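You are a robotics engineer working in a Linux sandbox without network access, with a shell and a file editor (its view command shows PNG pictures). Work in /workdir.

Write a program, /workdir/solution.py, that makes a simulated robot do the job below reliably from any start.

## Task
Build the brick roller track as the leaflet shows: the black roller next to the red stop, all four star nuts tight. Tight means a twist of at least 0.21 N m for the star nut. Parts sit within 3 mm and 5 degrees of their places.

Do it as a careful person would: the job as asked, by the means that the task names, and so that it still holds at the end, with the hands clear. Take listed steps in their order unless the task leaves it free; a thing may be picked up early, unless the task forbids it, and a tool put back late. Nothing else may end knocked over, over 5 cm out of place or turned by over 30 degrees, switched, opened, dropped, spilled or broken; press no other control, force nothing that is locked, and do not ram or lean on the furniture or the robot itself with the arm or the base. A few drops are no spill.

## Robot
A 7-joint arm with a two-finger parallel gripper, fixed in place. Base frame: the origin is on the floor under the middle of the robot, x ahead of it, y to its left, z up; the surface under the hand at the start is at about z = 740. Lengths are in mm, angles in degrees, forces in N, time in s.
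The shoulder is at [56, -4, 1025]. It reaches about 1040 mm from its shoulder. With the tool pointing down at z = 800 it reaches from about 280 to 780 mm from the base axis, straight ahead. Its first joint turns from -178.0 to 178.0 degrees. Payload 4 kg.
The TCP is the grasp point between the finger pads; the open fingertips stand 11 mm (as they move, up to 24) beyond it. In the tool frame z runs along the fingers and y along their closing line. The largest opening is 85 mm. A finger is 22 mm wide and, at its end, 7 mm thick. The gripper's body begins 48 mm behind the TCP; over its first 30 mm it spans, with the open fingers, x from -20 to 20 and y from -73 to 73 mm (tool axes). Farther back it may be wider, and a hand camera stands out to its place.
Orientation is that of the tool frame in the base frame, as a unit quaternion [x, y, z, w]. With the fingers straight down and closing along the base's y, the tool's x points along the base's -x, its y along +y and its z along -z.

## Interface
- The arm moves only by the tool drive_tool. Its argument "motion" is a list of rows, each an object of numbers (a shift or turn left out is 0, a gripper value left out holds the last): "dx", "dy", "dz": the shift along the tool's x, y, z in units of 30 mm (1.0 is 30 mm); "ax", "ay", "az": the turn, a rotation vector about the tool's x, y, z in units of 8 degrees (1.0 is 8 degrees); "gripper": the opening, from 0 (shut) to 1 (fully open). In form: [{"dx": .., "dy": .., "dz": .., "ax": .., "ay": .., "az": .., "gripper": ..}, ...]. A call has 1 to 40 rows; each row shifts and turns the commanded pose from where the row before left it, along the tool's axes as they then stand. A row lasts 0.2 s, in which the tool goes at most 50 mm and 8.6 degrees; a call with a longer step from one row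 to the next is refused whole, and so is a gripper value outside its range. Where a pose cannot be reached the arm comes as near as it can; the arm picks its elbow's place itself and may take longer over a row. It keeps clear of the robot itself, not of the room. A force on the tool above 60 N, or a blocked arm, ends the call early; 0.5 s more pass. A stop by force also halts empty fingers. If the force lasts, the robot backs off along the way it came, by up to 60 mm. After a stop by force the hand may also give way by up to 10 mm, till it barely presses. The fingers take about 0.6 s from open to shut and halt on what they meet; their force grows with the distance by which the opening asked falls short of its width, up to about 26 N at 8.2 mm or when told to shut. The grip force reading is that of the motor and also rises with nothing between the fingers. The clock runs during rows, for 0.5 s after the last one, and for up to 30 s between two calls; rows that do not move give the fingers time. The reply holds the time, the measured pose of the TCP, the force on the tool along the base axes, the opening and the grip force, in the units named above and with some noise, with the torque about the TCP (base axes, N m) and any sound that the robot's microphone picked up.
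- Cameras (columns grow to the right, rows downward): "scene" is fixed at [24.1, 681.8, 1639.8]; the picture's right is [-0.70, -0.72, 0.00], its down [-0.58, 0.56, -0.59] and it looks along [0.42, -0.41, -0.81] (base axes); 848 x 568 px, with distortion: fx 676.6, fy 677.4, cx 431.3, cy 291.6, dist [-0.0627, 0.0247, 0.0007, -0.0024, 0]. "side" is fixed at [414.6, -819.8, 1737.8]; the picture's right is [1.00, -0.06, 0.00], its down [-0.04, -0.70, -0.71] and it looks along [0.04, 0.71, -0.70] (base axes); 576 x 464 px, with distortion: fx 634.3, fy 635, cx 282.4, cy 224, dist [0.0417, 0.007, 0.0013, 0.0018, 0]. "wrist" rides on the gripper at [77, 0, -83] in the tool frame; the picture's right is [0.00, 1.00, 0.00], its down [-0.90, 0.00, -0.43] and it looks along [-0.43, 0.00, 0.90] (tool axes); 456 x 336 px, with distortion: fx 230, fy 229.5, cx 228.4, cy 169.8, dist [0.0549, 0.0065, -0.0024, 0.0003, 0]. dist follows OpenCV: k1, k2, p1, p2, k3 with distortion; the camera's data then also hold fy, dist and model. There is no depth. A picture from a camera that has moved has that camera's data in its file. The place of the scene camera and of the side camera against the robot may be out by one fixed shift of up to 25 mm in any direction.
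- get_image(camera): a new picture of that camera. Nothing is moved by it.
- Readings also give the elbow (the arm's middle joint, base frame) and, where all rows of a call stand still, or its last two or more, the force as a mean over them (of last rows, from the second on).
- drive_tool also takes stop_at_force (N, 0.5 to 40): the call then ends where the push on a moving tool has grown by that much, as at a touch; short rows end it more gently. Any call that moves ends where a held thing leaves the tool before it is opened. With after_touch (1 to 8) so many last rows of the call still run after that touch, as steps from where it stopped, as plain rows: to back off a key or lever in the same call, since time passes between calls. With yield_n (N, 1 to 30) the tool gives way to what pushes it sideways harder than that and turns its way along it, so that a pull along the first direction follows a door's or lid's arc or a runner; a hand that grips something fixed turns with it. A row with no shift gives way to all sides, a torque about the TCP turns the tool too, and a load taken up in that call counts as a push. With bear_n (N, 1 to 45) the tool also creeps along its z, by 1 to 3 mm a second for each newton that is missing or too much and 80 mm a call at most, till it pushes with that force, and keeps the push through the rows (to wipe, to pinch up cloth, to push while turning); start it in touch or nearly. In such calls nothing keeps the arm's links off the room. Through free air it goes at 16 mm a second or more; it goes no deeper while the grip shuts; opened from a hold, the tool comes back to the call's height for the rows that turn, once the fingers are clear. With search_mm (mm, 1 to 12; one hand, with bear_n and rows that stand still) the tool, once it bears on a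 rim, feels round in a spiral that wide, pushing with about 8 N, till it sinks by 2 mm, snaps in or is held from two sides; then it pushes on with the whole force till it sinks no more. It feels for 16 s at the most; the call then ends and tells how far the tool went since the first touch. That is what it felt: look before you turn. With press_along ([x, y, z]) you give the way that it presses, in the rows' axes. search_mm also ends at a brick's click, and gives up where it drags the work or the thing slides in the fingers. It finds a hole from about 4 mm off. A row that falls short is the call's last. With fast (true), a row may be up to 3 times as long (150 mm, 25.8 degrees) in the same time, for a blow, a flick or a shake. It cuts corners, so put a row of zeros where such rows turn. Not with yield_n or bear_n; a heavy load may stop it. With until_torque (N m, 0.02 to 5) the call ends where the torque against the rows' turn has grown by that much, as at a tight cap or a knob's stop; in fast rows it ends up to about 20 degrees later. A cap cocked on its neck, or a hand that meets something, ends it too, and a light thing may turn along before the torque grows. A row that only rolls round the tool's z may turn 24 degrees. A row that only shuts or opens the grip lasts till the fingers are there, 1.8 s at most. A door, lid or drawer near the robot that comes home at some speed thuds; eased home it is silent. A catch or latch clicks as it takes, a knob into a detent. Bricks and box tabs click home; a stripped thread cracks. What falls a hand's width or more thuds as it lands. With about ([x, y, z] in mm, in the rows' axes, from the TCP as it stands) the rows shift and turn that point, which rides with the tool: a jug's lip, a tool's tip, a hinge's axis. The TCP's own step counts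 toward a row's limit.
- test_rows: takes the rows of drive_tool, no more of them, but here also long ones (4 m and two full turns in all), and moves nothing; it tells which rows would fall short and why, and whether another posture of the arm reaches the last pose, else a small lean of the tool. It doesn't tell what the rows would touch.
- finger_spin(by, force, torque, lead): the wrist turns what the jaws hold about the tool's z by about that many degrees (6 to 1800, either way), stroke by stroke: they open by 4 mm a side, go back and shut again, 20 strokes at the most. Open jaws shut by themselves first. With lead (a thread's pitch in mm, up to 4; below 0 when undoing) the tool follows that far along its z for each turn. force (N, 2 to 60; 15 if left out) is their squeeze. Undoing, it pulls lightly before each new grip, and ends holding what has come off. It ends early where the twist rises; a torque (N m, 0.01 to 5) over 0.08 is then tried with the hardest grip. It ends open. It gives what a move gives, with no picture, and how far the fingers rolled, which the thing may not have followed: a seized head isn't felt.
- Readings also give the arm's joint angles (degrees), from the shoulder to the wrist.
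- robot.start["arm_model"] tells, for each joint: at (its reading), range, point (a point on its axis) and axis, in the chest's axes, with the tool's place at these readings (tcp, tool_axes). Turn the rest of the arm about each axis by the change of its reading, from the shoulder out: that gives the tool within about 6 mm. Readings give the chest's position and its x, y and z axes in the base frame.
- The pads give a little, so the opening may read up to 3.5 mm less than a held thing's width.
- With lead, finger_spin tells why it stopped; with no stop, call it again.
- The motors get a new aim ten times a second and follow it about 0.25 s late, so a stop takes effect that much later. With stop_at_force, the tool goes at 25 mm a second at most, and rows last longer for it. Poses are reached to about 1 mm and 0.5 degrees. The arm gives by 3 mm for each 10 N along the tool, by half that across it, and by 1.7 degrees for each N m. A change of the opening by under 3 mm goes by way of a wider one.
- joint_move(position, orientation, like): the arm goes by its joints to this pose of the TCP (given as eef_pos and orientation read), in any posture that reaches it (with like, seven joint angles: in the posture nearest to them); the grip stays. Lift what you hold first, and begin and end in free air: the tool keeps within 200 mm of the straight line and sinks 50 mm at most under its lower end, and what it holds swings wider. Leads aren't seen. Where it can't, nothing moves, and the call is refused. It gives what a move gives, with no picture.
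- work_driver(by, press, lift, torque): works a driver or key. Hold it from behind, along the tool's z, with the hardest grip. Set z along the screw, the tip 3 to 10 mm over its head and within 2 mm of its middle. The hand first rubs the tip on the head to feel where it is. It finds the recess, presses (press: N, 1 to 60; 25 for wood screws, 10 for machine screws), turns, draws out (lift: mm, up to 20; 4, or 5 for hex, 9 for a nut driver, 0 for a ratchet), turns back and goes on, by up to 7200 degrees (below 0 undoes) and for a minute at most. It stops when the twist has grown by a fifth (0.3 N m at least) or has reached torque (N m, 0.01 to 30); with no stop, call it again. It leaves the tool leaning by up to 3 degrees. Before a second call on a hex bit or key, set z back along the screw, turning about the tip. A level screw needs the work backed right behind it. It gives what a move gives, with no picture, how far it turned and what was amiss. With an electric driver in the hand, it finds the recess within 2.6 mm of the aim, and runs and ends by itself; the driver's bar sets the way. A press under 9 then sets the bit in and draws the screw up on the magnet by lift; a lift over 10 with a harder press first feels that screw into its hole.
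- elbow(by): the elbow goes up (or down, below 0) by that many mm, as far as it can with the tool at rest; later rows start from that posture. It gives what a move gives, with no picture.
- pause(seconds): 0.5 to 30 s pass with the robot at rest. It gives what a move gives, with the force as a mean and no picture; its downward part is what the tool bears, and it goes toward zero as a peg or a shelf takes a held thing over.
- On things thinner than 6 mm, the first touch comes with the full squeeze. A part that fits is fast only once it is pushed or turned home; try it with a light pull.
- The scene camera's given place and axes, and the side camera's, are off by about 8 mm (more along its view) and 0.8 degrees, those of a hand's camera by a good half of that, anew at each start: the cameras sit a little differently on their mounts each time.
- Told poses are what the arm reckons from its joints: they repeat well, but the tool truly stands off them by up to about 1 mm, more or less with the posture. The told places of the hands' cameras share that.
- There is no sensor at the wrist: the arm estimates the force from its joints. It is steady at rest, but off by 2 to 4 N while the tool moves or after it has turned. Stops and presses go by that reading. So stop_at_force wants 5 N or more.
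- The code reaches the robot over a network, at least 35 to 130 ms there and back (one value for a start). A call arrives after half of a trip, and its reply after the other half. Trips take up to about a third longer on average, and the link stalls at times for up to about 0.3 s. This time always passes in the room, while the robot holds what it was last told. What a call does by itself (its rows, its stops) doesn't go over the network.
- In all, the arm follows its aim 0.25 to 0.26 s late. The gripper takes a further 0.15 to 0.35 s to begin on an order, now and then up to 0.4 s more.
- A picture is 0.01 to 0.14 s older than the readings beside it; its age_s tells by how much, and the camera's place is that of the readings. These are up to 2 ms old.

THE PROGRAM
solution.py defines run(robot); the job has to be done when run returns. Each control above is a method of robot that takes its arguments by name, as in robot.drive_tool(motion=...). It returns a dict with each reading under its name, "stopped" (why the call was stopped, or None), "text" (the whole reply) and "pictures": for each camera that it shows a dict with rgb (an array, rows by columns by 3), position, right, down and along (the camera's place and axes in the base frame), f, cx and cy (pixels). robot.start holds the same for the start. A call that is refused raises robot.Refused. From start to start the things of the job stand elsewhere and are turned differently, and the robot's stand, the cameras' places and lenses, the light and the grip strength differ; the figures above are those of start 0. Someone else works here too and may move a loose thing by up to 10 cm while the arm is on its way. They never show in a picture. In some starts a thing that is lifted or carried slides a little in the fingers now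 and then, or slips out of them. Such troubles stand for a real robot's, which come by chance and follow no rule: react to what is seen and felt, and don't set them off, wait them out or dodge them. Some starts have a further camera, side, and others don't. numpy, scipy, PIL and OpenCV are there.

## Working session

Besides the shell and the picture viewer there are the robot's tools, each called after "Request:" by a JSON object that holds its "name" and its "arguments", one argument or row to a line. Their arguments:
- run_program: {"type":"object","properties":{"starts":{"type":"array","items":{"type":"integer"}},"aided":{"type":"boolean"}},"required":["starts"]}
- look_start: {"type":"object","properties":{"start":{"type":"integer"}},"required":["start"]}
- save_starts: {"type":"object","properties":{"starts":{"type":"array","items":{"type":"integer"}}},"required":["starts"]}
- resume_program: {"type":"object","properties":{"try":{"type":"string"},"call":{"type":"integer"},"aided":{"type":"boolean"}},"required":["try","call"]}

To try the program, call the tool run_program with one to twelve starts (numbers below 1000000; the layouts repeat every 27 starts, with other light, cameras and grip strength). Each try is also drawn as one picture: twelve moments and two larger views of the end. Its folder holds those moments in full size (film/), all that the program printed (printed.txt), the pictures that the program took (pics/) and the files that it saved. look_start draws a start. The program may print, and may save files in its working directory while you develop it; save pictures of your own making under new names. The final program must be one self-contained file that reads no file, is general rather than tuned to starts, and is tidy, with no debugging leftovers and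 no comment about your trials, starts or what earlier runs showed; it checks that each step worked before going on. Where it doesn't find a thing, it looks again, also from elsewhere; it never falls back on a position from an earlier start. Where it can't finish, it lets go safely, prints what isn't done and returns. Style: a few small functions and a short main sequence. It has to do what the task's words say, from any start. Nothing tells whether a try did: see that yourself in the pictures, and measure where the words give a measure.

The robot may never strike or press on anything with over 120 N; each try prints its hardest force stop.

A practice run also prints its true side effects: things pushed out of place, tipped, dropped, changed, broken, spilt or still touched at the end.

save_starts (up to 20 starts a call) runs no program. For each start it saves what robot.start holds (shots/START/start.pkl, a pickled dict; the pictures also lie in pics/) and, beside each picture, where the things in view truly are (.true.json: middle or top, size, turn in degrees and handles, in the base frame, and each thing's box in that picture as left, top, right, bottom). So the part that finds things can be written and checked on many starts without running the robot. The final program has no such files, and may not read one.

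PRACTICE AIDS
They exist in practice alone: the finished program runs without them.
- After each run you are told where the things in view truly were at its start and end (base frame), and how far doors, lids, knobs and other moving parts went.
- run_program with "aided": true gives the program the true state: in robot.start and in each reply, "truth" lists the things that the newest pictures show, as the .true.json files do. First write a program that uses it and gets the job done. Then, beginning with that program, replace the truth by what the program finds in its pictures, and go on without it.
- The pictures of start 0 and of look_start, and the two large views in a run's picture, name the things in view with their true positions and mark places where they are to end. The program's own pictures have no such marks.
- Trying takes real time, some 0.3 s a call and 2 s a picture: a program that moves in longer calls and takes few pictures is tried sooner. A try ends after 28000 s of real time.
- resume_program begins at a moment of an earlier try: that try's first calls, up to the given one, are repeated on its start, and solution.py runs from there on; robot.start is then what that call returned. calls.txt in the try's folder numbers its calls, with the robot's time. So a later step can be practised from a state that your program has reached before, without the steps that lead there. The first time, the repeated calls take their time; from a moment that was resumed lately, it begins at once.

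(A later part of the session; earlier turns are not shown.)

Request:
{"name": "run_program", "arguments": {
  "starts": [54,55,56,57,58,59,60,61,62,63,64,65],
  "aided": true
}}

```text
start 54: the program ran to its end; ended at 1674 s after 926 calls; force stops 0; side effects: none; picture: runs/043_start54/film.png
truly, at the start (base frame, mm): track bed middle [578.0, 250.0, 791.0], turned -90.0 degrees; slotted side plate middle [518.0, 489.0, 760.0], turned -1.0 degrees; keeper bar middle [545.0, 537.0, 745.0], turned -2.0 degrees; guide rail middle [519.0, 590.0, 747.0], turned 0.0 degrees; slotted side plate middle [494.0, 35.0, 760.0], turned -2.0 degrees; keeper bar middle [491.0, -34.0, 745.0], turned -3.0 degrees; guide rail middle [541.0, -90.0, 747.0], turned -3.0 degrees; steel roller middle [405.0, 251.0, 759.0], turned -90.0 degrees; steel roller middle [405.0, 199.0, 759.0], turned -90.0 degrees; steel roller middle [405.0, 147.0, 759.0], turned -90.0 degrees; steel roller middle [405.0, 354.0, 759.0], turned -90.0 degrees; brake roller middle [405.0, 303.0, 759.0], turned -90.0 degrees; end stop middle [438.0, 91.0, 775.0], turned -101.0 degrees; spacer middle [719.0, 633.0, 750.0], turned -98.0 degrees; spacer middle [334.0, 89.0, 750.0], turned 170.0 degrees; spacer middle [435.0, 660.0, 750.0], turned 53.0 degrees
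truly, at the end (base frame, mm): track bed middle [561.0, 249.0, 791.0], turned -90.0 degrees; slotted side plate middle [624.0, 249.0, 768.0], turned 90.0 degrees; keeper bar middle [623.0, 249.0, 793.0], turned 90.0 degrees; guide rail middle [499.0, 250.0, 825.0], turned 89.0 degrees; slotted side plate middle [499.0, 249.0, 768.0], turned 90.0 degrees; keeper bar middle [500.0, 250.0, 793.0], turned 90.0 degrees; guide rail middle [623.0, 249.0, 825.0], turned 90.0 degrees; steel roller middle [561.0, 249.0, 778.0], turned -91.0 degrees; steel roller middle [561.0, 197.0, 778.0], turned -90.0 degrees; steel roller middle [563.0, 353.0, 778.0], turned -90.0 degrees; steel roller middle [562.0, 301.0, 778.0], turned -90.0 degrees; brake roller middle [560.0, 145.0, 778.0], turned -90.0 degrees; end stop middle [561.0, 108.0, 783.0], turned -90.0 degrees; spacer middle [625.0, 383.0, 808.0], turned 177.0 degrees; spacer middle [499.0, 115.0, 808.0], turned 79.0 degrees; spacer middle [501.0, 384.0, 808.0], turned -33.0 degrees
Trouble: stopped in row 1: the held thing left the tool; the commanded pose is now the measured one
The track is built.
cpu 64

start 55: the program ran to its end; ended at 1491 s after 822 calls; force stops 0; side effects: none; picture: runs/043_start55/film.png
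truly, at the start (base frame, mm): track bed middle [715.0, 169.0, 791.0], turned -91.0 degrees; slotted side plate middle [646.0, 372.0, 760.0], turned -1.0 degrees; keeper bar middle [635.0, 437.0, 745.0], turned -2.0 degrees; guide rail middle [664.0, 500.0, 747.0], turned 8.0 degrees; slotted side plate middle [636.0, -61.0, 760.0], turned 2.0 degrees; keeper bar middle [616.0, -115.0, 745.0], turned -6.0 degrees; guide rail middle [647.0, -186.0, 747.0], turned -1.0 degrees; steel roller middle [555.0, 151.0, 759.0], turned -90.0 degrees; steel roller middle [555.0, 99.0, 759.0], turned -90.0 degrees; steel roller middle [555.0, 47.0, 759.0], turned -90.0 degrees; steel roller middle [555.0, 254.0, 759.0], turned -90.0 degrees; brake roller middle [555.0, 203.0, 759.0], turned -90.0 degrees; end stop middle [545.0, -12.0, 775.0], turned -79.0 degrees; spacer middle [581.0, 312.0, 750.0], turned -80.0 degrees; spacer middle [675.0, -244.0, 750.0], turned 28.0 degrees; spacer middle [819.0, 428.0, 750.0], turned 14.0 degrees
truly, at the end (base frame, mm): track bed middle [701.0, 169.0, 791.0], turned -91.0 degrees; slotted side plate middle [638.0, 170.0, 768.0], turned 89.0 degrees; keeper bar middle [640.0, 170.0, 793.0], turned 89.0 degrees; guide rail middle [640.0, 170.0, 825.0], turned 89.0 degrees; slotted side plate middle [764.0, 168.0, 768.0], turned 89.0 degrees; keeper bar middle [763.0, 167.0, 793.0], turned 89.0 degrees; guide rail middle [763.0, 167.0, 825.0], turned 89.0 degrees; steel roller middle [701.0, 169.0, 778.0], turned -91.0 degrees; steel roller middle [700.0, 117.0, 778.0], turned -91.0 degrees; steel roller middle [703.0, 273.0, 778.0], turned -91.0 degrees; steel roller middle [702.0, 221.0, 778.0], turned -91.0 degrees; brake roller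 middle [699.0, 64.0, 778.0], turned -91.0 degrees; end stop middle [699.0, 26.0, 783.0], turned -91.0 degrees; spacer middle [642.0, 305.0, 808.0], turned -172.0 degrees; spacer middle [637.0, 34.0, 808.0], turned -2.0 degrees; spacer middle [765.0, 302.0, 808.0], turned -42.0 degrees
The track is built.
cpu 32

start 56: the program ran to its end; ended at 1494 s after 840 calls; force stops 0; side effects: none; picture: runs/043_start56/film.png
truly, at the start (base frame, mm): track bed middle [628.0, 200.0, 791.0], turned -90.0 degrees; slotted side plate middle [554.0, 419.0, 760.0], turned 0.0 degrees; keeper bar middle [553.0, 465.0, 745.0], turned 0.0 degrees; guide rail middle [523.0, 529.0, 747.0], turned 179.0 degrees; slotted side plate middle [552.0, -31.0, 760.0], turned 4.0 degrees; keeper bar middle [571.0, -80.0, 745.0], turned 2.0 degrees; guide rail middle [535.0, -135.0, 747.0], turned 3.0 degrees; steel roller middle [455.0, 201.0, 759.0], turned -90.0 degrees; steel roller middle [455.0, 149.0, 759.0], turned -90.0 degrees; steel roller middle [455.0, 97.0, 759.0], turned -90.0 degrees; steel roller middle [455.0, 304.0, 759.0], turned -90.0 degrees; brake roller middle [455.0, 253.0, 759.0], turned -90.0 degrees; end stop middle [421.0, 28.0, 775.0], turned -75.0 degrees; spacer middle [447.0, 360.0, 750.0], turned 104.0 degrees; spacer middle [513.0, -185.0, 750.0], turned -85.0 degrees; spacer middle [719.0, 593.0, 750.0], turned -7.0 degrees
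truly, at the end (base frame, mm): track bed middle [600.0, 199.0, 791.0], turned -90.0 degrees; slotted side plate middle [537.0, 199.0, 768.0], turned 90.0 degrees; keeper bar middle [537.0, 200.0, 793.0], turned 90.0 degrees; guide rail middle [538.0, 200.0, 825.0], turned -90.0 degrees; slotted side plate middle [662.0, 199.0, 768.0], turned 90.0 degrees; keeper bar middle [662.0, 200.0, 793.0], turned 90.0 degrees; guide rail middle [662.0, 200.0, 825.0], turned 90.0 degrees; steel roller middle [599.0, 199.0, 778.0], turned -90.0 degrees; steel roller middle [600.0, 148.0, 778.0], turned -90.0 degrees; steel roller middle [599.0, 303.0, 778.0], turned -90.0 degrees; steel roller middle [599.0, 251.0, 778.0], turned -90.0 degrees; brake roller middle [599.0, 95.0, 778.0], turned -90.0 degrees; end stop middle [600.0, 57.0, 783.0], turned -90.0 degrees; spacer middle [662.0, 334.0, 808.0], turned 26.0 degrees; spacer middle [538.0, 64.0, 808.0], turned -101.0 degrees; spacer middle [539.0, 334.0, 808.0], turned -96.0 degrees
The track is built.
cpu 35

start 57: the program ran to its end; ended at 1648 s after 908 calls; force stops 0; side effects: none; picture: runs/043_start57/film.png
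truly, at the start (base frame, mm): track bed middle [620.0, 272.0, 791.0], turned -91.0 degrees; slotted side plate middle [548.0, 525.0, 760.0], turned 0.0 degrees; keeper bar middle [601.0, 566.0, 745.0], turned 0.0 degrees; guide rail middle [446.0, 742.0, 747.0], turned -99.0 degrees; slotted side plate middle [668.0, -130.0, 760.0], turned 178.0 degrees; keeper bar middle [570.0, 17.0, 745.0], turned -3.0 degrees; guide rail middle [551.0, -33.0, 747.0], turned 0.0 degrees; steel roller middle [455.0, 301.0, 759.0], turned -90.0 degrees; steel roller middle [455.0, 249.0, 759.0], turned -90.0 degrees; steel roller middle [455.0, 197.0, 759.0], turned -90.0 degrees; steel roller middle [455.0, 404.0, 759.0], turned -90.0 degrees; brake roller middle [455.0, 353.0, 759.0], turned -90.0 degrees; end stop middle [418.0, 133.0, 775.0], turned -96.0 degrees; spacer middle [595.0, 722.0, 750.0], turned -144.0 degrees; spacer middle [406.0, 80.0, 750.0], turned 81.0 degrees; spacer middle [499.0, 473.0, 750.0], turned 160.0 degrees
truly, at the end (base frame, mm): track bed middle [601.0, 271.0, 791.0], turned -91.0 degrees; slotted side plate middle [538.0, 272.0, 768.0], turned 89.0 degrees; keeper bar middle [663.0, 269.0, 793.0], turned 89.0 degrees; guide rail middle [662.0, 270.0, 825.0], turned -91.0 degrees; slotted side plate middle [663.0, 270.0, 768.0], turned -91.0 degrees; keeper bar middle [539.0, 273.0, 793.0], turned 89.0 degrees; guide rail middle [538.0, 272.0, 825.0], turned 89.0 degrees; steel roller middle [602.0, 324.0, 778.0], turned -91.0 degrees; steel roller middle [601.0, 271.0, 778.0], turned -91.0 degrees; steel roller middle [600.0, 219.0, 778.0], turned -91.0 degrees; steel roller middle [603.0, 375.0, 778.0], turned -91.0 degrees; brake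 roller middle [598.0, 167.0, 778.0], turned -91.0 degrees; end stop middle [598.0, 129.0, 783.0], turned -91.0 degrees; spacer middle [542.0, 407.0, 808.0], turned 127.0 degrees; spacer middle [536.0, 137.0, 808.0], turned -9.0 degrees; spacer middle [666.0, 404.0, 808.0], turned 89.0 degrees
The track is built.
cpu 71

start 58: the program ran to its end; ended at 1646 s after 914 calls; force stops 0; side effects: none; picture: runs/043_start58/film.png
truly, at the start (base frame, mm): track bed middle [622.0, 142.0, 791.0], turned -89.0 degrees; slotted side plate middle [548.0, 369.0, 760.0], turned 7.0 degrees; keeper bar middle [559.0, 424.0, 745.0], turned 0.0 degrees; guide rail middle [634.0, 473.0, 747.0], turned 179.0 degrees; slotted side plate middle [554.0, -76.0, 760.0], turned 2.0 degrees; keeper bar middle [544.0, -120.0, 745.0], turned -1.0 degrees; guide rail middle [362.0, -260.0, 747.0], turned -89.0 degrees; steel roller middle [455.0, 151.0, 759.0], turned -90.0 degrees; steel roller middle [455.0, 99.0, 759.0], turned -90.0 degrees; steel roller middle [455.0, 47.0, 759.0], turned -90.0 degrees; steel roller middle [455.0, 253.0, 759.0], turned -90.0 degrees; brake roller middle [455.0, 203.0, 759.0], turned -90.0 degrees; end stop middle [448.0, -12.0, 775.0], turned -98.0 degrees; spacer middle [555.0, 624.0, 750.0], turned 156.0 degrees; spacer middle [667.0, -263.0, 750.0], turned 8.0 degrees; spacer middle [416.0, 461.0, 750.0], turned -172.0 degrees
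truly, at the end (base frame, mm): track bed middle [602.0, 141.0, 791.0], turned -89.0 degrees; slotted side plate middle [664.0, 142.0, 768.0], turned -89.0 degrees; keeper bar middle [664.0, 142.0, 793.0], turned 91.0 degrees; guide rail middle [540.0, 141.0, 825.0], turned -89.0 degrees; slotted side plate middle [539.0, 141.0, 768.0], turned 91.0 degrees; keeper bar middle [540.0, 140.0, 793.0], turned 91.0 degrees; guide rail middle [664.0, 141.0, 825.0], turned 91.0 degrees; steel roller middle [602.0, 141.0, 778.0], turned -89.0 degrees; steel roller middle [602.0, 89.0, 778.0], turned -89.0 degrees; steel roller middle [601.0, 245.0, 778.0], turned -90.0 degrees; steel roller middle [602.0, 193.0, 778.0], turned -89.0 degrees; brake roller middle [603.0, 37.0, 778.0], turned -90.0 degrees; end stop middle [604.0, 0.0, 783.0], turned -89.0 degrees; spacer middle [538.0, 275.0, 808.0], turned 36.0 degrees; spacer middle [666.0, 7.0, 808.0], turned 12.0 degrees; spacer middle [662.0, 277.0, 808.0], turned 106.0 degrees
Trouble: the spacer is not where it was seen
The track is built.
cpu 88

start 59: the program ran to its end; ended at 1735 s after 926 calls; force stops 0; side effects: none; picture: runs/043_start59/film.png
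truly, at the start (base frame, mm): track bed middle [624.0, 261.0, 791.0], turned -90.0 degrees; slotted side plate middle [547.0, 458.0, 760.0], turned 0.0 degrees; keeper bar middle [532.0, 531.0, 745.0], turned -1.0 degrees; guide rail middle [549.0, 577.0, 747.0], turned -2.0 degrees; slotted side plate middle [549.0, 32.0, 760.0], turned 5.0 degrees; keeper bar middle [568.0, -23.0, 745.0], turned 3.0 degrees; guide rail middle [678.0, -86.0, 747.0], turned -1.0 degrees; steel roller middle [455.0, 251.0, 759.0], turned -90.0 degrees; steel roller middle [455.0, 199.0, 759.0], turned -90.0 degrees; steel roller middle [455.0, 147.0, 759.0], turned -90.0 degrees; steel roller middle [455.0, 354.0, 759.0], turned -90.0 degrees; brake roller middle [455.0, 303.0, 759.0], turned -90.0 degrees; end stop middle [441.0, 82.0, 775.0], turned -99.0 degrees; spacer middle [533.0, 691.0, 750.0], turned -3.0 degrees; spacer middle [561.0, -151.0, 750.0], turned 52.0 degrees; spacer middle [355.0, 439.0, 750.0], turned 73.0 degrees
truly, at the end (base frame, mm): track bed middle [600.0, 259.0, 791.0], turned -90.0 degrees; slotted side plate middle [538.0, 259.0, 768.0], turned 90.0 degrees; keeper bar middle [538.0, 259.0, 793.0], turned 90.0 degrees; guide rail middle [539.0, 259.0, 825.0], turned 90.0 degrees; slotted side plate middle [663.0, 259.0, 768.0], turned 90.0 degrees; keeper bar middle [663.0, 260.0, 793.0], turned 90.0 degrees; guide rail middle [662.0, 258.0, 825.0], turned 90.0 degrees; steel roller middle [600.0, 259.0, 778.0], turned -90.0 degrees; steel roller middle [600.0, 207.0, 778.0], turned -90.0 degrees; steel roller middle [600.0, 362.0, 778.0], turned -90.0 degrees; steel roller middle [600.0, 310.0, 778.0], turned -90.0 degrees; brake roller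 middle [600.0, 154.0, 778.0], turned -90.0 degrees; end stop middle [601.0, 117.0, 783.0], turned -90.0 degrees; spacer middle [539.0, 394.0, 808.0], turned -91.0 degrees; spacer middle [539.0, 125.0, 808.0], turned 33.0 degrees; spacer middle [663.0, 394.0, 808.0], turned -19.0 degrees
Trouble: stopped in row 5: the held thing left the tool; the commanded pose is now the measured one
The track is built.
cpu 71

start 60: the program ran to its end; ended at 1823 s after 1001 calls; force stops 0; side effects: none; picture: runs/043_start60/film.png
truly, at the start (base frame, mm): track bed middle [625.0, 275.0, 791.0], turned -89.0 degrees; slotted side plate middle [545.0, 486.0, 760.0], turned 2.0 degrees; keeper bar middle [554.0, 531.0, 745.0], turned 4.0 degrees; guide rail middle [548.0, 575.0, 747.0], turned 0.0 degrees; slotted side plate middle [528.0, 11.0, 760.0], turned 4.0 degrees; keeper bar middle [600.0, -41.0, 745.0], turned 178.0 degrees; guide rail middle [616.0, -176.0, 747.0], turned -3.0 degrees; steel roller middle [455.0, 251.0, 759.0], turned -90.0 degrees; steel roller middle [455.0, 199.0, 759.0], turned -90.0 degrees; steel roller middle [455.0, 147.0, 759.0], turned -90.0 degrees; steel roller middle [455.0, 353.0, 759.0], turned -90.0 degrees; brake roller middle [455.0, 303.0, 759.0], turned -90.0 degrees; end stop middle [451.0, 56.0, 775.0], turned -96.0 degrees; spacer middle [549.0, 704.0, 750.0], turned -174.0 degrees; spacer middle [614.0, -127.0, 750.0], turned 64.0 degrees; spacer middle [429.0, -205.0, 750.0], turned -17.0 degrees
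truly, at the end (base frame, mm): track bed middle [600.0, 275.0, 791.0], turned -89.0 degrees; slotted side plate middle [537.0, 275.0, 768.0], turned 91.0 degrees; keeper bar middle [538.0, 274.0, 793.0], turned 91.0 degrees; guide rail middle [538.0, 275.0, 825.0], turned 91.0 degrees; slotted side plate middle [662.0, 276.0, 768.0], turned 91.0 degrees; keeper bar middle [662.0, 276.0, 793.0], turned -89.0 degrees; guide rail middle [662.0, 276.0, 825.0], turned 91.0 degrees; steel roller middle [600.0, 276.0, 778.0], turned -89.0 degrees; steel roller middle [600.0, 224.0, 778.0], turned -89.0 degrees; steel roller middle [599.0, 379.0, 778.0], turned -90.0 degrees; steel roller middle [599.0, 327.0, 778.0], turned -89.0 degrees; brake roller middle [601.0, 171.0, 778.0], turned -89.0 degrees; end stop middle [602.0, 133.0, 783.0], turned -89.0 degrees; spacer middle [536.0, 410.0, 808.0], turned 76.0 degrees; spacer middle [540.0, 139.0, 808.0], turned 32.0 degrees; spacer middle [660.0, 411.0, 808.0], turned 41.0 degrees
Trouble: the spacer is not where it was seen
Trouble: stopped in row 13: the held thing left the tool; the commanded pose is now the measured one
The track is built.
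cpu 289

start 61: the program ran to its end; ended at 1539 s after 846 calls; force stops 0; side effects: none; picture: runs/043_start61/film.png
truly, at the start (base frame, mm): track bed middle [670.0, 185.0, 791.0], turned -91.0 degrees; slotted side plate middle [611.0, 436.0, 760.0], turned -180.0 degrees; keeper bar middle [593.0, 470.0, 745.0], turned 0.0 degrees; guide rail middle [626.0, 518.0, 747.0], turned -4.0 degrees; slotted side plate middle [573.0, -34.0, 760.0], turned 3.0 degrees; keeper bar middle [598.0, -75.0, 745.0], turned 0.0 degrees; guide rail middle [612.0, -276.0, 747.0], turned -4.0 degrees; steel roller middle [505.0, 201.0, 759.0], turned -90.0 degrees; steel roller middle [505.0, 149.0, 759.0], turned -90.0 degrees; steel roller middle [505.0, 97.0, 759.0], turned -90.0 degrees; steel roller middle [505.0, 303.0, 759.0], turned -90.0 degrees; brake roller middle [505.0, 253.0, 759.0], turned -90.0 degrees; end stop middle [472.0, 22.0, 775.0], turned -112.0 degrees; spacer middle [564.0, 368.0, 750.0], turned 170.0 degrees; spacer middle [623.0, -157.0, 750.0], turned 91.0 degrees; spacer middle [758.0, 599.0, 750.0], turned 58.0 degrees
truly, at the end (base frame, mm): track bed middle [652.0, 184.0, 791.0], turned -92.0 degrees; slotted side plate middle [715.0, 183.0, 768.0], turned -92.0 degrees; keeper bar middle [715.0, 183.0, 793.0], turned 88.0 degrees; guide rail middle [591.0, 186.0, 825.0], turned 88.0 degrees; slotted side plate middle [590.0, 187.0, 768.0], turned 88.0 degrees; keeper bar middle [591.0, 186.0, 793.0], turned 88.0 degrees; guide rail middle [714.0, 182.0, 825.0], turned 88.0 degrees; steel roller middle [653.0, 185.0, 778.0], turned -92.0 degrees; steel roller middle [651.0, 133.0, 778.0], turned -92.0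 degrees; steel roller middle [655.0, 289.0, 778.0], turned -92.0 degrees; steel roller middle [654.0, 236.0, 778.0], turned -92.0 degrees; brake roller middle [650.0, 80.0, 778.0], turned -92.0 degrees; end stop middle [649.0, 43.0, 783.0], turned -92.0 degrees; spacer middle [718.0, 317.0, 808.0], turned 133.0 degrees; spacer middle [587.0, 51.0, 808.0], turned 59.0 degrees; spacer middle [595.0, 321.0, 808.0], turned -32.0 degrees
The track is built.
cpu 36

start 62: the program ran to its end; ended at 1797 s after 978 calls; force stops 0; side effects: none; picture: runs/043_start62/film.png
truly, at the start (base frame, mm): track bed middle [570.0, 179.0, 791.0], turned -91.0 degrees; slotted side plate middle [504.0, 423.0, 760.0], turned -2.0 degrees; keeper bar middle [503.0, 684.0, 745.0], turned 173.0 degrees; guide rail middle [498.0, 525.0, 747.0], turned 0.0 degrees; slotted side plate middle [481.0, -36.0, 760.0], turned 0.0 degrees; keeper bar middle [499.0, -83.0, 745.0], turned -3.0 degrees; guide rail middle [585.0, -130.0, 747.0], turned 1.0 degrees; steel roller middle [405.0, 201.0, 759.0], turned -90.0 degrees; steel roller middle [405.0, 149.0, 759.0], turned -90.0 degrees; steel roller middle [405.0, 97.0, 759.0], turned -90.0 degrees; steel roller middle [405.0, 303.0, 759.0], turned -90.0 degrees; brake roller middle [405.0, 253.0, 759.0], turned -90.0 degrees; end stop middle [407.0, 41.0, 775.0], turned -98.0 degrees; spacer middle [550.0, 483.0, 750.0], turned -58.0 degrees; spacer middle [334.0, 9.0, 750.0], turned -83.0 degrees; spacer middle [403.0, 486.0, 750.0], turned 49.0 degrees
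truly, at the end (base frame, mm): track bed middle [550.0, 179.0, 791.0], turned -91.0 degrees; slotted side plate middle [612.0, 178.0, 768.0], turned 89.0 degrees; keeper bar middle [611.0, 178.0, 793.0], turned -91.0 degrees; guide rail middle [611.0, 177.0, 825.0], turned 89.0 degrees; slotted side plate middle [487.0, 180.0, 768.0], turned 89.0 degrees; keeper bar middle [488.0, 180.0, 793.0], turned 89.0 degrees; guide rail middle [488.0, 180.0, 825.0], turned 89.0 degrees; steel roller middle [550.0, 180.0, 778.0], turned -91.0 degrees; steel roller middle [549.0, 127.0, 778.0], turned -90.0 degrees; steel roller middle [551.0, 283.0, 778.0], turned -91.0 degrees; steel roller middle [550.0, 231.0, 778.0], turned -91.0 degrees; brake roller middle [548.0, 74.0, 778.0], turned -91.0 degrees; end stop middle [548.0, 37.0, 783.0], turned -91.0 degrees; spacer middle [613.0, 313.0, 808.0], turned -176.0 degrees; spacer middle [487.0, 44.0, 808.0], turned -13.0 degrees; spacer middle [489.0, 315.0, 808.0], turned -45.0 degrees
Trouble: the spacer is not where it was seen
Trouble: stopped in row 12: the held thing left the tool; the commanded pose is now the measured one
The track is built.
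cpu 276

start 63: the program ran to its end; ended at 1670 s after 893 calls; force stops 0; side effects: none; picture: runs/043_start63/film.png
truly, at the start (base frame, mm): track bed middle [569.0, 172.0, 791.0], turned -90.0 degrees; slotted side plate middle [475.0, 416.0, 760.0], turned -9.0 degrees; keeper bar middle [498.0, 475.0, 745.0], turned 0.0 degrees; guide rail middle [466.0, 522.0, 747.0], turned -5.0 degrees; slotted side plate middle [476.0, -34.0, 760.0], turned 1.0 degrees; keeper bar middle [591.0, -78.0, 745.0], turned -3.0 degrees; guide rail middle [555.0, -155.0, 747.0], turned -6.0 degrees; steel roller middle [405.0, 201.0, 759.0], turned -90.0 degrees; steel roller middle [405.0, 149.0, 759.0], turned -90.0 degrees; steel roller middle [405.0, 97.0, 759.0], turned -90.0 degrees; steel roller middle [405.0, 304.0, 759.0], turned -90.0 degrees; brake roller middle [405.0, 253.0, 759.0], turned -90.0 degrees; end stop middle [421.0, 40.0, 775.0], turned -84.0 degrees; spacer middle [494.0, 614.0, 750.0], turned -100.0 degrees; spacer middle [333.0, 25.0, 750.0], turned 14.0 degrees; spacer middle [433.0, 713.0, 750.0], turned -170.0 degrees
truly, at the end (base frame, mm): track bed middle [548.0, 172.0, 791.0], turned -90.0 degrees; slotted side plate middle [611.0, 172.0, 768.0], turned 90.0 degrees; keeper bar middle [610.0, 172.0, 793.0], turned 90.0 degrees; guide rail middle [610.0, 172.0, 825.0], turned 90.0 degrees; slotted side plate middle [485.0, 172.0, 768.0], turned 90.0 degrees; keeper bar middle [486.0, 172.0, 793.0], turned 90.0 degrees; guide rail middle [487.0, 172.0, 825.0], turned 90.0 degrees; steel roller middle [548.0, 224.0, 778.0], turned -90.0 degrees; steel roller middle [549.0, 172.0, 778.0], turned -90.0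 degrees; steel roller middle [548.0, 119.0, 778.0], turned -90.0 degrees; steel roller middle [548.0, 276.0, 778.0], turned -90.0 degrees; brake roller middle [548.0, 67.0, 778.0], turned -90.0 degrees; end stop middle [549.0, 30.0, 783.0], turned -90.0 degrees; spacer middle [610.0, 308.0, 808.0], turned 170.0 degrees; spacer middle [486.0, 37.0, 808.0], turned -72.0 degrees; spacer middle [486.0, 307.0, 808.0], turned 101.0 degrees
Trouble: the spacer is not where it was seen
The track is built.
cpu 88

start 64: the program ran to its end; ended at 1597 s after 886 calls; force stops 0; side effects: none; picture: runs/043_start64/film.png
truly, at the start (base frame, mm): track bed middle [572.0, 286.0, 791.0], turned -90.0 degrees; slotted side plate middle [452.0, 501.0, 760.0], turned 175.0 degrees; keeper bar middle [515.0, 575.0, 745.0], turned -5.0 degrees; guide rail middle [607.0, 666.0, 747.0], turned 5.0 degrees; slotted side plate middle [485.0, 70.0, 760.0], turned -1.0 degrees; keeper bar middle [513.0, 25.0, 745.0], turned -1.0 degrees; guide rail middle [550.0, -17.0, 747.0], turned 1.0 degrees; steel roller middle [405.0, 301.0, 759.0], turned -90.0 degrees; steel roller middle [405.0, 249.0, 759.0], turned -90.0 degrees; steel roller middle [405.0, 197.0, 759.0], turned -90.0 degrees; steel roller middle [405.0, 404.0, 759.0], turned -90.0 degrees; brake roller middle [405.0, 353.0, 759.0], turned -90.0 degrees; end stop middle [401.0, 134.0, 775.0], turned -102.0 degrees; spacer middle [301.0, 372.0, 750.0], turned -60.0 degrees; spacer middle [321.0, -24.0, 750.0], turned -180.0 degrees; spacer middle [428.0, 694.0, 750.0], turned -145.0 degrees
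truly, at the end (base frame, mm): track bed middle [549.0, 285.0, 791.0], turned -90.0 degrees; slotted side plate middle [611.0, 286.0, 768.0], turned -90.0 degrees; keeper bar middle [611.0, 286.0, 793.0], turned 91.0 degrees; guide rail middle [611.0, 286.0, 825.0], turned 91.0 degrees; slotted side plate middle [486.0, 285.0, 768.0], turned 91.0 degrees; keeper bar middle [487.0, 284.0, 793.0], turned 91.0 degrees; guide rail middle [487.0, 285.0, 825.0], turned 90.0 degrees; steel roller middle [549.0, 286.0, 778.0], turned -90.0 degrees; steel roller middle [549.0, 234.0, 778.0], turned -90.0 degrees; steel roller middle [548.0, 390.0, 778.0], turned -90.0 degrees; steel roller middle [549.0, 338.0, 778.0], turned -90.0 degrees; brake roller middle [550.0, 182.0, 778.0], turned -89.0 degrees; end stop middle [551.0, 143.0, 783.0], turned -89.0 degrees; spacer middle [609.0, 421.0, 808.0], turned -152.0 degrees; spacer middle [489.0, 150.0, 808.0], turned -94.0 degrees; spacer middle [485.0, 419.0, 808.0], turned 127.0 degrees
Trouble: the arm fell short of its way
The track is built.
cpu 35

start 65: the program ran to its end; ended at 1534 s after 849 calls; force stops 0; side effects: none; picture: runs/043_start65/film.png
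truly, at the start (base frame, mm): track bed middle [577.0, 299.0, 791.0], turned -90.0 degrees; slotted side plate middle [518.0, 564.0, 760.0], turned 10.0 degrees; keeper bar middle [486.0, 682.0, 745.0], turned 0.0 degrees; guide rail middle [511.0, 642.0, 747.0], turned 1.0 degrees; slotted side plate middle [497.0, 68.0, 760.0], turned 0.0 degrees; keeper bar middle [575.0, 23.0, 745.0], turned -2.0 degrees; guide rail middle [598.0, -40.0, 747.0], turned -8.0 degrees; steel roller middle [405.0, 301.0, 759.0], turned -90.0 degrees; steel roller middle [405.0, 249.0, 759.0], turned -90.0 degrees; steel roller middle [405.0, 197.0, 759.0], turned -90.0 degrees; steel roller middle [405.0, 404.0, 759.0], turned -90.0 degrees; brake roller middle [405.0, 353.0, 759.0], turned -90.0 degrees; end stop middle [434.0, 128.0, 775.0], turned -115.0 degrees; spacer middle [489.0, 754.0, 750.0], turned -11.0 degrees; spacer middle [455.0, -106.0, 750.0], turned 114.0 degrees; spacer middle [398.0, 476.0, 750.0], turned 96.0 degrees
truly, at the end (base frame, mm): track bed middle [551.0, 298.0, 791.0], turned -91.0 degrees; slotted side plate middle [613.0, 296.0, 768.0], turned 89.0 degrees; keeper bar middle [612.0, 296.0, 793.0], turned 89.0 degrees; guide rail middle [489.0, 299.0, 825.0], turned 89.0 degrees; slotted side plate middle [488.0, 299.0, 768.0], turned 89.0 degrees; keeper bar middle [489.0, 299.0, 793.0], turned 89.0 degrees; guide rail middle [612.0, 296.0, 825.0], turned 89.0 degrees; steel roller middle [551.0, 298.0, 778.0], turned -91.0 degrees; steel roller middle [550.0, 246.0, 778.0], turned -91.0 degrees; steel roller middle [553.0, 402.0, 778.0], turned -91.0 degrees; steel roller middle [552.0, 349.0, 778.0], turned -91.0 degrees; brake roller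 middle [549.0, 193.0, 778.0], turned -91.0 degrees; end stop middle [547.0, 156.0, 783.0], turned -91.0 degrees; spacer middle [492.0, 434.0, 808.0], turned -103.0 degrees; spacer middle [610.0, 162.0, 808.0], turned 124.0 degrees; spacer middle [615.0, 432.0, 808.0], turned 2.0 degrees
The track is built.
cpu 36
```

```bash
cd /workdir; cat src/p5_work.py
```

```text
# ------------------------------------------------------------------ looking round

LOOK = 85  # height of the close look over a grasp
SURVEY = [(420, 10, angle) for angle in (-25, 3, 31, 59)] + [(600, 38, angle) for angle in (62, 44, 20, -2, -24)]


def survey(arm, solids, attempt):
    """Pictures of the whole table from above all that stands on it; each attempt takes them from elsewhere."""
    views, aside = [], (0, 11, -11)[attempt % 3]
    unwind(arm, solids)
    for radius, tilt, angle in SURVEY:
        pose = hand_at((*(SHOULDER[:2] + polar(radius, angle + aside)), 1080), angle + aside - 180, tilt)
        arm.follow(path(arm.aim, pose, long_way=True), OPEN, rest=2)
        views.append(arm.look())
    return views


def look_from(arm, bench, poses):
    """Pictures from the first five of the poses that the hand can get to."""
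    views = []
    for pose in poses:
        if len(views) < 5 and in_reach(pose, 2) and hand_clearance(pose, OPEN, bench.obstacles()) > 8:
            travel(arm, bench, pose, OPEN)
            views.append(arm.look())
    return views


def round_the_bed(arm, bench):
    stands = (((30, -40, 200), 0, 30), ((60, -70, 170), 0, 40), ((0, -110, 220), -90, 25),
              ((0, -80, 210), -90, 5), ((-30, -50, 200), -180, 30))
    return look_from(arm, bench, [bench.bed.pose @ hand_at(*stand) for stand in stands])


def round_a_plate(arm, bench):
    """Close pictures of the nearer side plate, with the hand turned to four sides."""
    spots = [apply(thing.pose, (x, 0, 55)) for thing in bench.loose if thing.kind is PLATE for x in (-78, 0, 78)]
    at = min(spots, key=lambda point: abs(norm(point - SHOULDER) - 580), default=apply(bench.bed.pose, (0, 0, 130)))
    return look_from(arm, bench, [hand_at(at, bearing(at) - yaw) for yaw in (45, 135, 225, 315)])


def round_a_thing(arm, bench, thing):
    """Close pictures of the thing from several sides."""
    at = thing.pose[:3, 3] + UP * (35 + thing.kind.size[0] / 3)
    stands = ((110, 5), (135, 45), (180, 55), (180, 25), (225, 45), (250, 5), (200, 38), (160, 38), (180, 44))
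    return look_from(arm, bench, [hand_at(at, bearing(at) - yaw, tilt) @ frame((0, 0, -50)) for yaw, tilt in stands])


def nearest(views, thing, count=4):
    """The views that show the thing best."""
    points = corners(thing.solids[0])[None]
    return sorted(views, key=lambda v: -sample(v.clear, v.pixels(points)).mean() / apart(v.pose, thing.pose))[:count]


def open_table(bench):
    """Which cells of the map are on the table and not behind the leaflet."""
    points = np.dstack([GRID, np.full(GRID.shape[:2], TABLE)])
    leaflet = bench.room[0]
    behind = Solid(leaflet.pose @ frame((200, 0, 0)), leaflet.half + (200, 0, 100), 0)
    return (distance(bench.top, points - 20 * UP) < 0) & (distance(behind, points) > 0)


def is_new(bench, thing):
    return clearance(bench.parts() + bench.room, thing.pose[None, :3, 3]) > 3


def rests(bench, thing, leeway):
    """Whether a new thing could lie there: on something, and neither in the table nor in another part."""
    points, body, parts = apply(thing.pose, thing.kind.points), skin(thing.solids[:1], 8), bench.parts()
    return (on_the_table(bench, thing.pose[None, :3, 3], 12) and points[:, 2].min() > TABLE - leeway
            and clearance([bench.top, *bench.rack, *parts], points) < leeway
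            and clearance(parts + bench.room, body) > -leeway and is_new(bench, thing))


def missing(bench):
    return [kind for kind in KINDS for _ in range(kind.count - sum(t.kind is kind for t in bench.loose + bench.seated))]


def mean_shade(views, colour, points, others=()):
    """The mean of a colour's map over those of the points that are in sight."""
    shades = []
    for view in views:
        pixels = view.pixels(points[None])
        seen = (sample(view.clear, pixels)[0] > 0.9) & in_sight(view.pose[:3, 3], points, others)
        shades.extend(sample(view.colour(colour), pixels)[0][seen])
    return sum(shades) / max(1, len(shades))


def mark_black(views, bench):
    """Once all rollers are found and none is known to be the black one, it is the darkest."""
    if ROLLER not in missing(bench) and not any(thing.black for thing in bench.loose + bench.seated):
        rollers = [thing for thing in bench.loose if thing.kind is ROLLER]
        back = list(product(range(-40, 41, 10), (-6, 0, 6), [14]))
        min(rollers, key=lambda roller: mean_shade(views, "light", apply(roller.pose, back))).black = True


def take_stock(views, bench):
    """Finds the parts that stand upright on the table or in the rack."""
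    for kind in KINDS:
        for score, thing in candidates(views, kind, open_table(bench), lift=3 * (kind is ROLLER)):
            if score < 0.4 or kind not in missing(bench):
                break
            if is_new(bench, thing) and (fit_nut if kind is NUT else fit)(nearest(views, thing), thing) > 0.5:
                bench.loose.append(thing)
    mark_black(views, bench)


def guesses(views, bench, kind):
    """Where a lost part of this kind may be: where its shade shows on the table or higher up, or on its seats."""
    ups = kind.ups[:2] if kind in (PLATE, STOP) else [UP]
    shades = {KEEPER: ["white"], ROLLER: ["white", "black"], NUT: ["black"]}.get(kind, [kind.colour])
    lifts = (20, 45, 80) if kind.size[0] > 40 else (8, 48, 58, 92)
    for (colour, lift), up in product([("other" if kind is NUT else kind.colour, 0), *product(shades, lifts)], ups):
        known = solids_of(bench.track) if lift == 0 else ()
        things = (thing for _, thing in candidates(views, kind, open_table(bench), up, lift, colour, known)
                  if is_new(bench, thing) and (kind.size[0] > 40 or rests(bench, thing, 7)))
        yield from islice(things, kind.count + 2)
    yield from (Thing(kind, bench.bed.pose @ seat) for seat in SEATS[kind])


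def likeness(views, bench, thing):
    """Fits a lost part and tells how sure that is; the track's nooks and the leaflet's print look like small parts."""
    thing.astray = True
    agreement = fit_lie(views, thing, bench.parts() + bench.rack * (thing.kind is not ROLLER))
    if thing.kind is KEEPER:  # the edges of other parts are just as straight
        spine = apply(thing.pose, np.linspace(*KEEPER.ends, 28))
        agreement *= min(1, 0.15 + mean_shade(views, KEEPER.colour, spine, bench.parts()))
    in_a_nook = thing.kind.size[0] < 40 and clearance(solids_of(bench.track) + bench.room, thing.pose[None, :3, 3]) < 22
    return agreement - in_a_nook * max(0.05, 0.2 - 0.02 * bench.setbacks)


def sightings(views, bench, kind):
    """What may be a lost part of this kind, in any lie; the likeliest first."""
    found, tried = [], []
    for thing in guesses(views, bench, kind):
        agreement = is_new(bench, thing) and likeness(nearest(views, thing), bench, thing)
        if agreement > 0.4 and rests(bench, thing, 6):
            found.append((agreement, thing))
    for _, thing in sorted(found, key=lambda entry: -entry[0]):
        if is_new(bench, thing) and all(apart(thing.pose, pose) > 20 for pose in tried):
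            tried.append(thing.pose)
            yield thing


def examine(arm, bench, thing, views=()):
    """Finds from close by how a loose thing lies, and forgets it if it is not there."""
    views = round_a_thing(arm, bench, thing) + nearest(views, thing, 2)
    bench.loose.remove(thing)
    if views and likeness(views, bench, thing) > 0.53 and rests(bench, thing, 4.5):
        bench.loose.append(thing)


def find_parts(arm, bench, views):
    """Keeps the loose parts that still lie where they first did, and searches for the others."""
    for thing in list(bench.loose):
        seen = replace(thing)
        agreement = fit(nearest(views, seen), seen, others=bench.parts(thing))
        if thing.astray or agreement < 0.45 or apart(seen.pose, thing.pose) > 4:
            bench.loose.remove(thing)
    for kind in dict.fromkeys(missing(bench)):
        for thing in islice(sightings(views, bench, kind), 3 + missing(bench).count(kind)):
            bench.loose.append(thing)
            examine(arm, bench, thing, views)
            if kind not in missing(bench):
                break
    mark_black(views, bench)


def find_bed(views):
    """The bed as the survey shows it, with its pins to the right."""
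    for _, bed in candidates(views, BED):
        if bed.pose[1, 0] > 0:
            bed.pose = bed.pose @ frame(turn=(0, 0, 180))
        fit(views, bed, reaches=(8, 6, 4))
        return bed
    raise Trouble("the track bed was not found")


def move_track(bench, pose):
    shift(bench.track, pose @ inv(bench.bed.pose))


def fit_track(views, bench, reaches):
    """How well the views agree with the bed and the coloured parts on it, and the bed's pose in them."""
    coloured = [thing for thing in bench.seated if thing.kind in (PLATE, STOP, RAIL)]
    others = solids_of(thing for thing in bench.seated + bench.loose if thing not in coloured)
    bed, *riders = map(replace, [bench.bed, *coloured])
    return fit(views, bed, LEVEL, reaches, others, riders=riders), bed.pose


def locate_bed(arm, bench, views=()):
    """Measures the bed from several sides, and takes along what sits on it."""
    views = [*views, *round_the_bed(arm, bench)]
    agreement, pose = fit_track(views, bench, (8, 6, 4, 3, 2, 2, 2))
    if agreement < 0.4:
        raise Trouble("the track bed is not where it was seen")
    move_track(bench, pose)
    return views


def look_again(arm, bench):
    views = survey(arm, bench.obstacles(), bench.setbacks - 1)
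    if fit_track(views, bench, (8, 6, 4, 2))[0] < 0.4:
        move_track(bench, find_bed(views).pose)
    find_parts(arm, bench, locate_bed(arm, bench, views))


def explore(arm, attempt):
    """Finds the bed, the room and the parts, and corrects the camera's seat on them."""
    views = survey(arm, (), attempt)
    arm.camera.learn_wood(views)
    bed = find_bed(views)
    bench = Bench(bed, *find_room(views, bed))
    views += round_the_bed(arm, bench)
    calibrate(views, [bed])
    bench.top, bench.room = find_room(views, bed)
    take_stock(views, bench)
    if missing(bench):
        views += survey(arm, bench.obstacles(), attempt + 1)
        take_stock(views, bench)
    rollers = [thing.pose[:2, 3] for thing in bench.loose if thing.kind is ROLLER]
    if not rollers:
        raise Trouble("the rollers were not found")
    x, y = np.median(rollers, 0)
    bench.rack = [box((x, y, TABLE), (128, 260, 6))] + [box((x + side, y, TABLE + 10), (8, 260, 20)) for side in (60, -60)]
    views += round_a_plate(arm, bench)
    calibrate(views, [bed] + [thing for thing in bench.loose if thing.kind is not ROLLER])
    return bench


# ------------------------------------------------------------------ taking and placing

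def look_closely(arm, bench, thing, reaches, leeway):
    """Corrects where the thing lies from one picture; trouble if it is not about there, lengthwise too."""
    view, seen, others = arm.look(), replace(thing), bench.parts(thing)
    length = thing.pose[:3, 0] if thing.kind.size[0] > 40 and not on_end(thing) else ALONG
    slope = frame(thing.pose[:3, 3], unit(np.cross(length, UP)) * np.degrees(np.arcsin(length[2])))
    agreement = fit([view], seen, reaches=reaches, others=others, pivot=slope)
    edges = edges_found(view, seen, edges_in_sight(view, seen, others), 2)
    at_the_ends = np.abs(apply(inv(seen.pose), edges[:, :3])[:, 0]) > thing.kind.size[0] / 2 - 25
    crosswise = edges[at_the_ends & (np.abs(unit(edges[:, 3:6]) @ seen.pose[:3, 0]) > 0.5), 6]
    jump = norm(apply(seen.pose, thing.kind.ends) - apply(thing.pose, thing.kind.ends), axis=1).max()
    overshot = len(crosswise) > 5 and np.mean(np.abs(crosswise) < 1.2) < 0.15 and not on_end(thing)
    if agreement < (0.3 if thing.astray else 0.45) or jump > leeway or overshot:
        raise Trouble(f"the {thing.kind.name} is not where it was seen")
    thing.pose = seen.pose


def reach_for(arm, bench, thing, grasp):
    """Brings the open fingers round the thing."""
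    hand, opening = hand_for(thing, grasp)
    travel(arm, bench, raised(hand, LOOK), opening, [hand])
    look_closely(arm, bench, thing, (10, 6, 4, 3, 2), 12)
    arm.correct(raised(hand_for(thing, grasp)[0], 30))
    look_closely(arm, bench, thing, (6, 4, 3, 2), 3.5)
    if not arm.correct(hand_for(thing, grasp)[0], 15, stop_at_force=12):
        raise Trouble(f"the fingers met something over the {thing.kind.name}")
    look_closely(arm, bench, thing, (4, 3, 2), 3.5)


def pick(arm, bench, thing, grasp):
    """Takes the thing into the hand."""
    reach_for(arm, bench, thing, grasp)
    arm.grip(0)
    if arm.width < 10 if grasp.rough else abs(arm.width - grasp.width + 1) > 3:
        raise Trouble(f"the {thing.kind.name} is not between the fingers")
    arm.load, arm.hold = thing, inv(grasp.hand)
    if not grasp.swing:
        arm.hold[[0, 2], 3] = (inv(arm.pose) @ thing.pose)[[0, 2], 3]
    arm.rise(40, 15, rest=2)
    see_hold(arm)


def see_hold(arm):
    """Looks whether the load has slid or swung between the pads, and returns the picture."""
    view, kind, pads = arm.look(), arm.load.kind, frame((0, 0, fingertip(arm.width) - 10))
    if kind is not ROLLER:
        kept, seen = Thing(kind, arm.pose @ arm.hold), Thing(kind, arm.pose @ arm.hold)
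        as_kept = fit([view], kept, (0.3, 0.5, 0.5, 0, 0.3, 0.3), (4, 2, 2), pivot=arm.pose @ pads)
        if fit([view], seen, (1, 0.5, 3, 0, 2, 0.3), (10, 6, 4, 2, 2), pivot=arm.pose @ pads) > max(0.4, as_kept + 0.15):
            change = twist(inv(arm.pose @ pads) @ seen.pose @ inv(arm.hold) @ pads) * (1, 0, 1, 0, 1, 0)
            arm.hold = pads @ frame(change[:3], change[3:]) @ inv(pads) @ arm.hold
    arm.load.pose = arm.pose @ arm.hold
    return view


def load_offsets(arm, goal):
    """How far the two ends of the load are from where they would be at the goal."""
    return apply(arm.pose @ arm.hold, arm.load.kind.ends) - apply(goal, arm.load.kind.ends)


def entry_height(kind, seat):
    """How far over its seat a part is just clear of the studs, pins or slots that take it."""
    if kind is STOP:
        return 20
    if kind is ROLLER:
        return 14
    return STUD_TOP - seat[2, 3] + kind.size[2] / 2


def check_track(view, bench):
    """Trouble if the picture shows neither the bed nor a plate where it is thought to be."""
    offsets = [edges_found(view, part, edges_in_sight(view, part, bench.parts(part)), 6)[:, 6]
               for part in bench.track if part.kind in (BED, PLATE)]
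    if max((np.isfinite(found).mean() for found in offsets if len(found) > 30), default=1) < 0.2:
        raise Trouble("the track bed is not where it was seen")


def line_up(arm, goal):
    """Brings the load to the goal."""
    see_hold(arm)
    for _ in range(5):
        if norm(load_offsets(arm, goal) * (1, 1, 0.4), axis=1).max() < 0.7:
            break
        arm.correct(goal @ inv(arm.hold))


def enter(arm, bench, seat):
    """Lowers the load a little way onto its studs or pins or into its slots, till both ends have gone in.

    Where it stands on them instead, it is lifted and tried a little to the side.
    Returns by how much the touch showed it to hang lower in the fingers than was seen.
    """
    entry, goal, slid = entry_height(arm.load.kind, seat), bench.bed.pose @ seat, 0
    for x, y in ((0, 0), (1.8, 0), (-1.8, 0), (0, 1.8), (0, -1.8), *polar(2.8, np.arange(45, 360, 90)), (0, 0)):
        line_up(arm, raised(goal @ frame((x, y, 0)), entry + slid + 5))
        above = arm.aim
        arm.rise(-5 - min(8, entry + 1), 4, rest=2, stop_at_force=12)
        check_track(see_hold(arm), bench)
        early = load_offsets(arm, goal)[:, 2] - entry
        if early.max() - slid < -min(4, entry / 2):
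            return slid
        arm.go(raised(above, max(0, early.min() - slid)), 4, rest=2)
        slid = np.clip(early.min(), slid, 12)
    raise Trouble(f"the {arm.load.kind.name} does not go onto its seat")


def press_home(arm, bench, seat):
    """Lowers the load till it rests, and checks that this is on its seat; if not, it is left on its studs."""
    goal, kind = bench.bed.pose @ seat, arm.load.kind
    for _ in range(3):
        arm.rise(-load_offsets(arm, goal)[:, 2].mean() - 3, 15, rest=2, stop_at_force=15)
        if norm(load_offsets(arm, goal).mean(0)) < 5:
            return
        arm.go(arm.pose, rest=2)
        see_hold(arm)
    let_go(arm, entry_height(kind, seat) + 20)
    raise Trouble(f"the {kind.name} does not go down")


def centre_roller(arm, bench):
    """Feels with the seated roller for both side plates, and sets it down midway between them."""
    seated, across, touches = arm.pose, bench.bed.pose[:3, 1], []
    arm.go(raised(seated, 2), rest=2)
    for side in (1, -1):
        arm.go(frame(side * 12 * across) @ arm.aim, 0.6, rest=2, stop_at_force=6)
        touches.append((arm.pose - seated)[:3, 3] @ across)
    middle = np.mean(touches) if 3 < np.ptp(touches) < 10 else 0
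    arm.correct(frame(middle * across + 2 * UP) @ seated)
    arm.rise(-2, rest=2)


def draw_bed_forward(arm, bench):
    """Slides the bed by the plate in the hand away from the leaflet, as far as the rack and the parts allow."""
    around = bench.rack + solids_of(thing for thing in bench.loose if thing is not arm.load)
    points = skin(bench.bed.solids[:1], 5)
    way = next((d for d in range(30) if clearance(around, points - (d + 1, 0, 0)) < 4), 30)
    start = arm.pose[:3, 3]
    for _ in range(3):
        left = way - (start - arm.pose[:3, 3])[0]
        if left > 1.5 and norm(arm.reading["wrist_force"]) < 30:
            arm.go(frame((-left, 0, 0)) @ arm.aim, 4, rest=2)
    shift(bench.track, frame((arm.pose[:3, 3] - start) * (1, 1, 0)))


def let_go(arm, lift):
    """Opens the fingers a little and lifts the hand as far as it goes."""
    arm.go(arm.pose)
    arm.grip(arm.width + 8)
    arm.load = None
    with suppress(Trouble):
        arm.rise(lift, rest=2)


def set_down(arm, bench, place):
    """Puts the load on the table."""
    thing = arm.load
    travel(arm, bench, raised(place, 25) @ inv(arm.hold), onward=[place @ inv(arm.hold)])
    see_hold(arm)
    arm.correct(raised(place, 10) @ inv(arm.hold), 15)
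    arm.rise(-12, 4, rest=2, stop_at_force=10)
    thing.pose = frame(load_offsets(arm, place).mean(0) * (1, 1, 0)) @ place
    let_go(arm, headroom(thing.kind, place))


def shift_to(arm, bench, thing, grasp, place):
    pick(arm, bench, thing, grasp)
    set_down(arm, bench, place)
    if grasp.rough or np.abs(place[2, :3]).max() < 0.999:
        examine(arm, bench, thing)


def tip_over(arm, bench, thing, grasp, end):
    """Tips a bar onto its broad side, with one pad that pushes its upper edge aside and up."""
    way = (end - thing.pose)[:3, 3]
    reach_for(arm, bench, thing, grasp)
    arm.rise(thing.pose[2, 3] + 2 - apply(arm.pose, (0, 0, fingertip(arm.width)))[2])
    arm.go(frame(way) @ arm.aim, 3, rest=2, stop_at_force=12)
    arm.rise(40, 15, rest=2)
    shift([thing], frame(way * (0.5, 0.5, 0)))
    examine(arm, bench, thing)


def drag(arm, bench, thing, hand, way):
    """Sets the shut fingertips on the thing and draws it along the table."""
    travel(arm, bench, raised(hand, 25), 0, [hand, frame(way) @ hand])
    arm.rise(-32, 4, rest=2, stop_at_force=8)
    pressed = raised(arm.pose, -4)
    arm.aim = arm.pose
    arm.follow([pressed, *path(pressed, frame(way) @ pressed, 5)], rest=3, stop_at_force=35)
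    shift([thing], frame((arm.pose - pressed)[:3, 3] * (1, 1, 0) / (2 if can_roll(thing) else 1)))
    arm.go(arm.pose, rest=2)
    arm.rise(40, 10, rest=2)
    examine(arm, bench, thing)


def rearrange(arm, bench, thing):
    """Moves the thing to where it is easier to take, or else clears a neighbour out of the way."""
    if found := way_to_tip(bench, thing):
        return tip_over(arm, bench, thing, *found)
    if found := better_place(bench, thing):
        return shift_to(arm, bench, thing, *found)
    ways = ways_out(bench, thing)
    if found := way_to_drag(bench, thing, (way for way in ways if is_handy(
            bench, thing, frame(way) @ thing.pose, grasps(thing, thing.pose[2, :3], (10, 45))[::5]))):
        return drag(arm, bench, thing, *found)
    points = apply(thing.pose, thing.kind.points)
    gaps = {other: distance(other.solids[0], points).min() for other in bench.loose
            if other is not thing and other.kind is not ROLLER and other not in bench.cleared}
    for other in sorted(gaps, key=gaps.get):
        if found := gaps[other] < 120 and better_place(bench, other):
            bench.cleared.append(other)
            return shift_to(arm, bench, other, *found)
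    if found := way_to_drag(bench, thing, ways):
        return drag(arm, bench, thing, *found)
    raise Trouble(f"the {thing.kind.name} cannot be taken where it lies")


def fetch(arm, bench, kind, black, seat):
    """Takes up a part so that it can go onto the seat, and returns the seat as it will sit on it."""
    bench.cleared = []
    for _ in range(10):
        things = sorted((t for t in bench.loose if t.kind is kind and t.black == black),
                        key=lambda t: apart(t.pose, bench.bed.pose @ seat))
        if not things:
            raise Trouble(f"no {kind.name} was found")
        things = [thing for thing in things if thing.astray] or things
        for thing in things:
            found = plan(bench, thing, upright_grasps(thing), alike(kind, bench.bed.pose @ seat),
                         entry_height(kind, seat) + 12)
            if found:
                pick(arm, bench, thing, found[0])
                return inv(bench.bed.pose) @ found[1]
        rearrange(arm, bench, things[0])
    raise Trouble(f"the {kind.name} cannot be brought to its seat")


def count_seated(bench, thing, seat):
    thing.pose = bench.bed.pose @ seat
    bench.loose.remove(thing)
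    bench.seated.append(thing)


def mount(arm, bench, kind, seat, black=False):
    """Puts a part of this kind onto the seat, unless one has dropped onto it."""
    for thing in bench.loose:
        if thing.kind is kind and thing.black == black and apart(thing.pose, bench.bed.pose @ seat) < 3.5:
            return count_seated(bench, thing, seat)
    seat = fetch(arm, bench, kind, black, seat)
    lift, hand = entry_height(kind, seat) + 12, bench.bed.pose @ seat @ inv(arm.hold)
    travel(arm, bench, raised(hand, lift), onward=[hand])
    press_home(arm, bench, raised(seat, enter(arm, bench, seat)))
    if kind is ROLLER:
        centre_roller(arm, bench)
    if not bench.seated:
        draw_bed_forward(arm, bench)
    count_seated(bench, arm.load, seat)
    let_go(arm, max(lift, 60))
```

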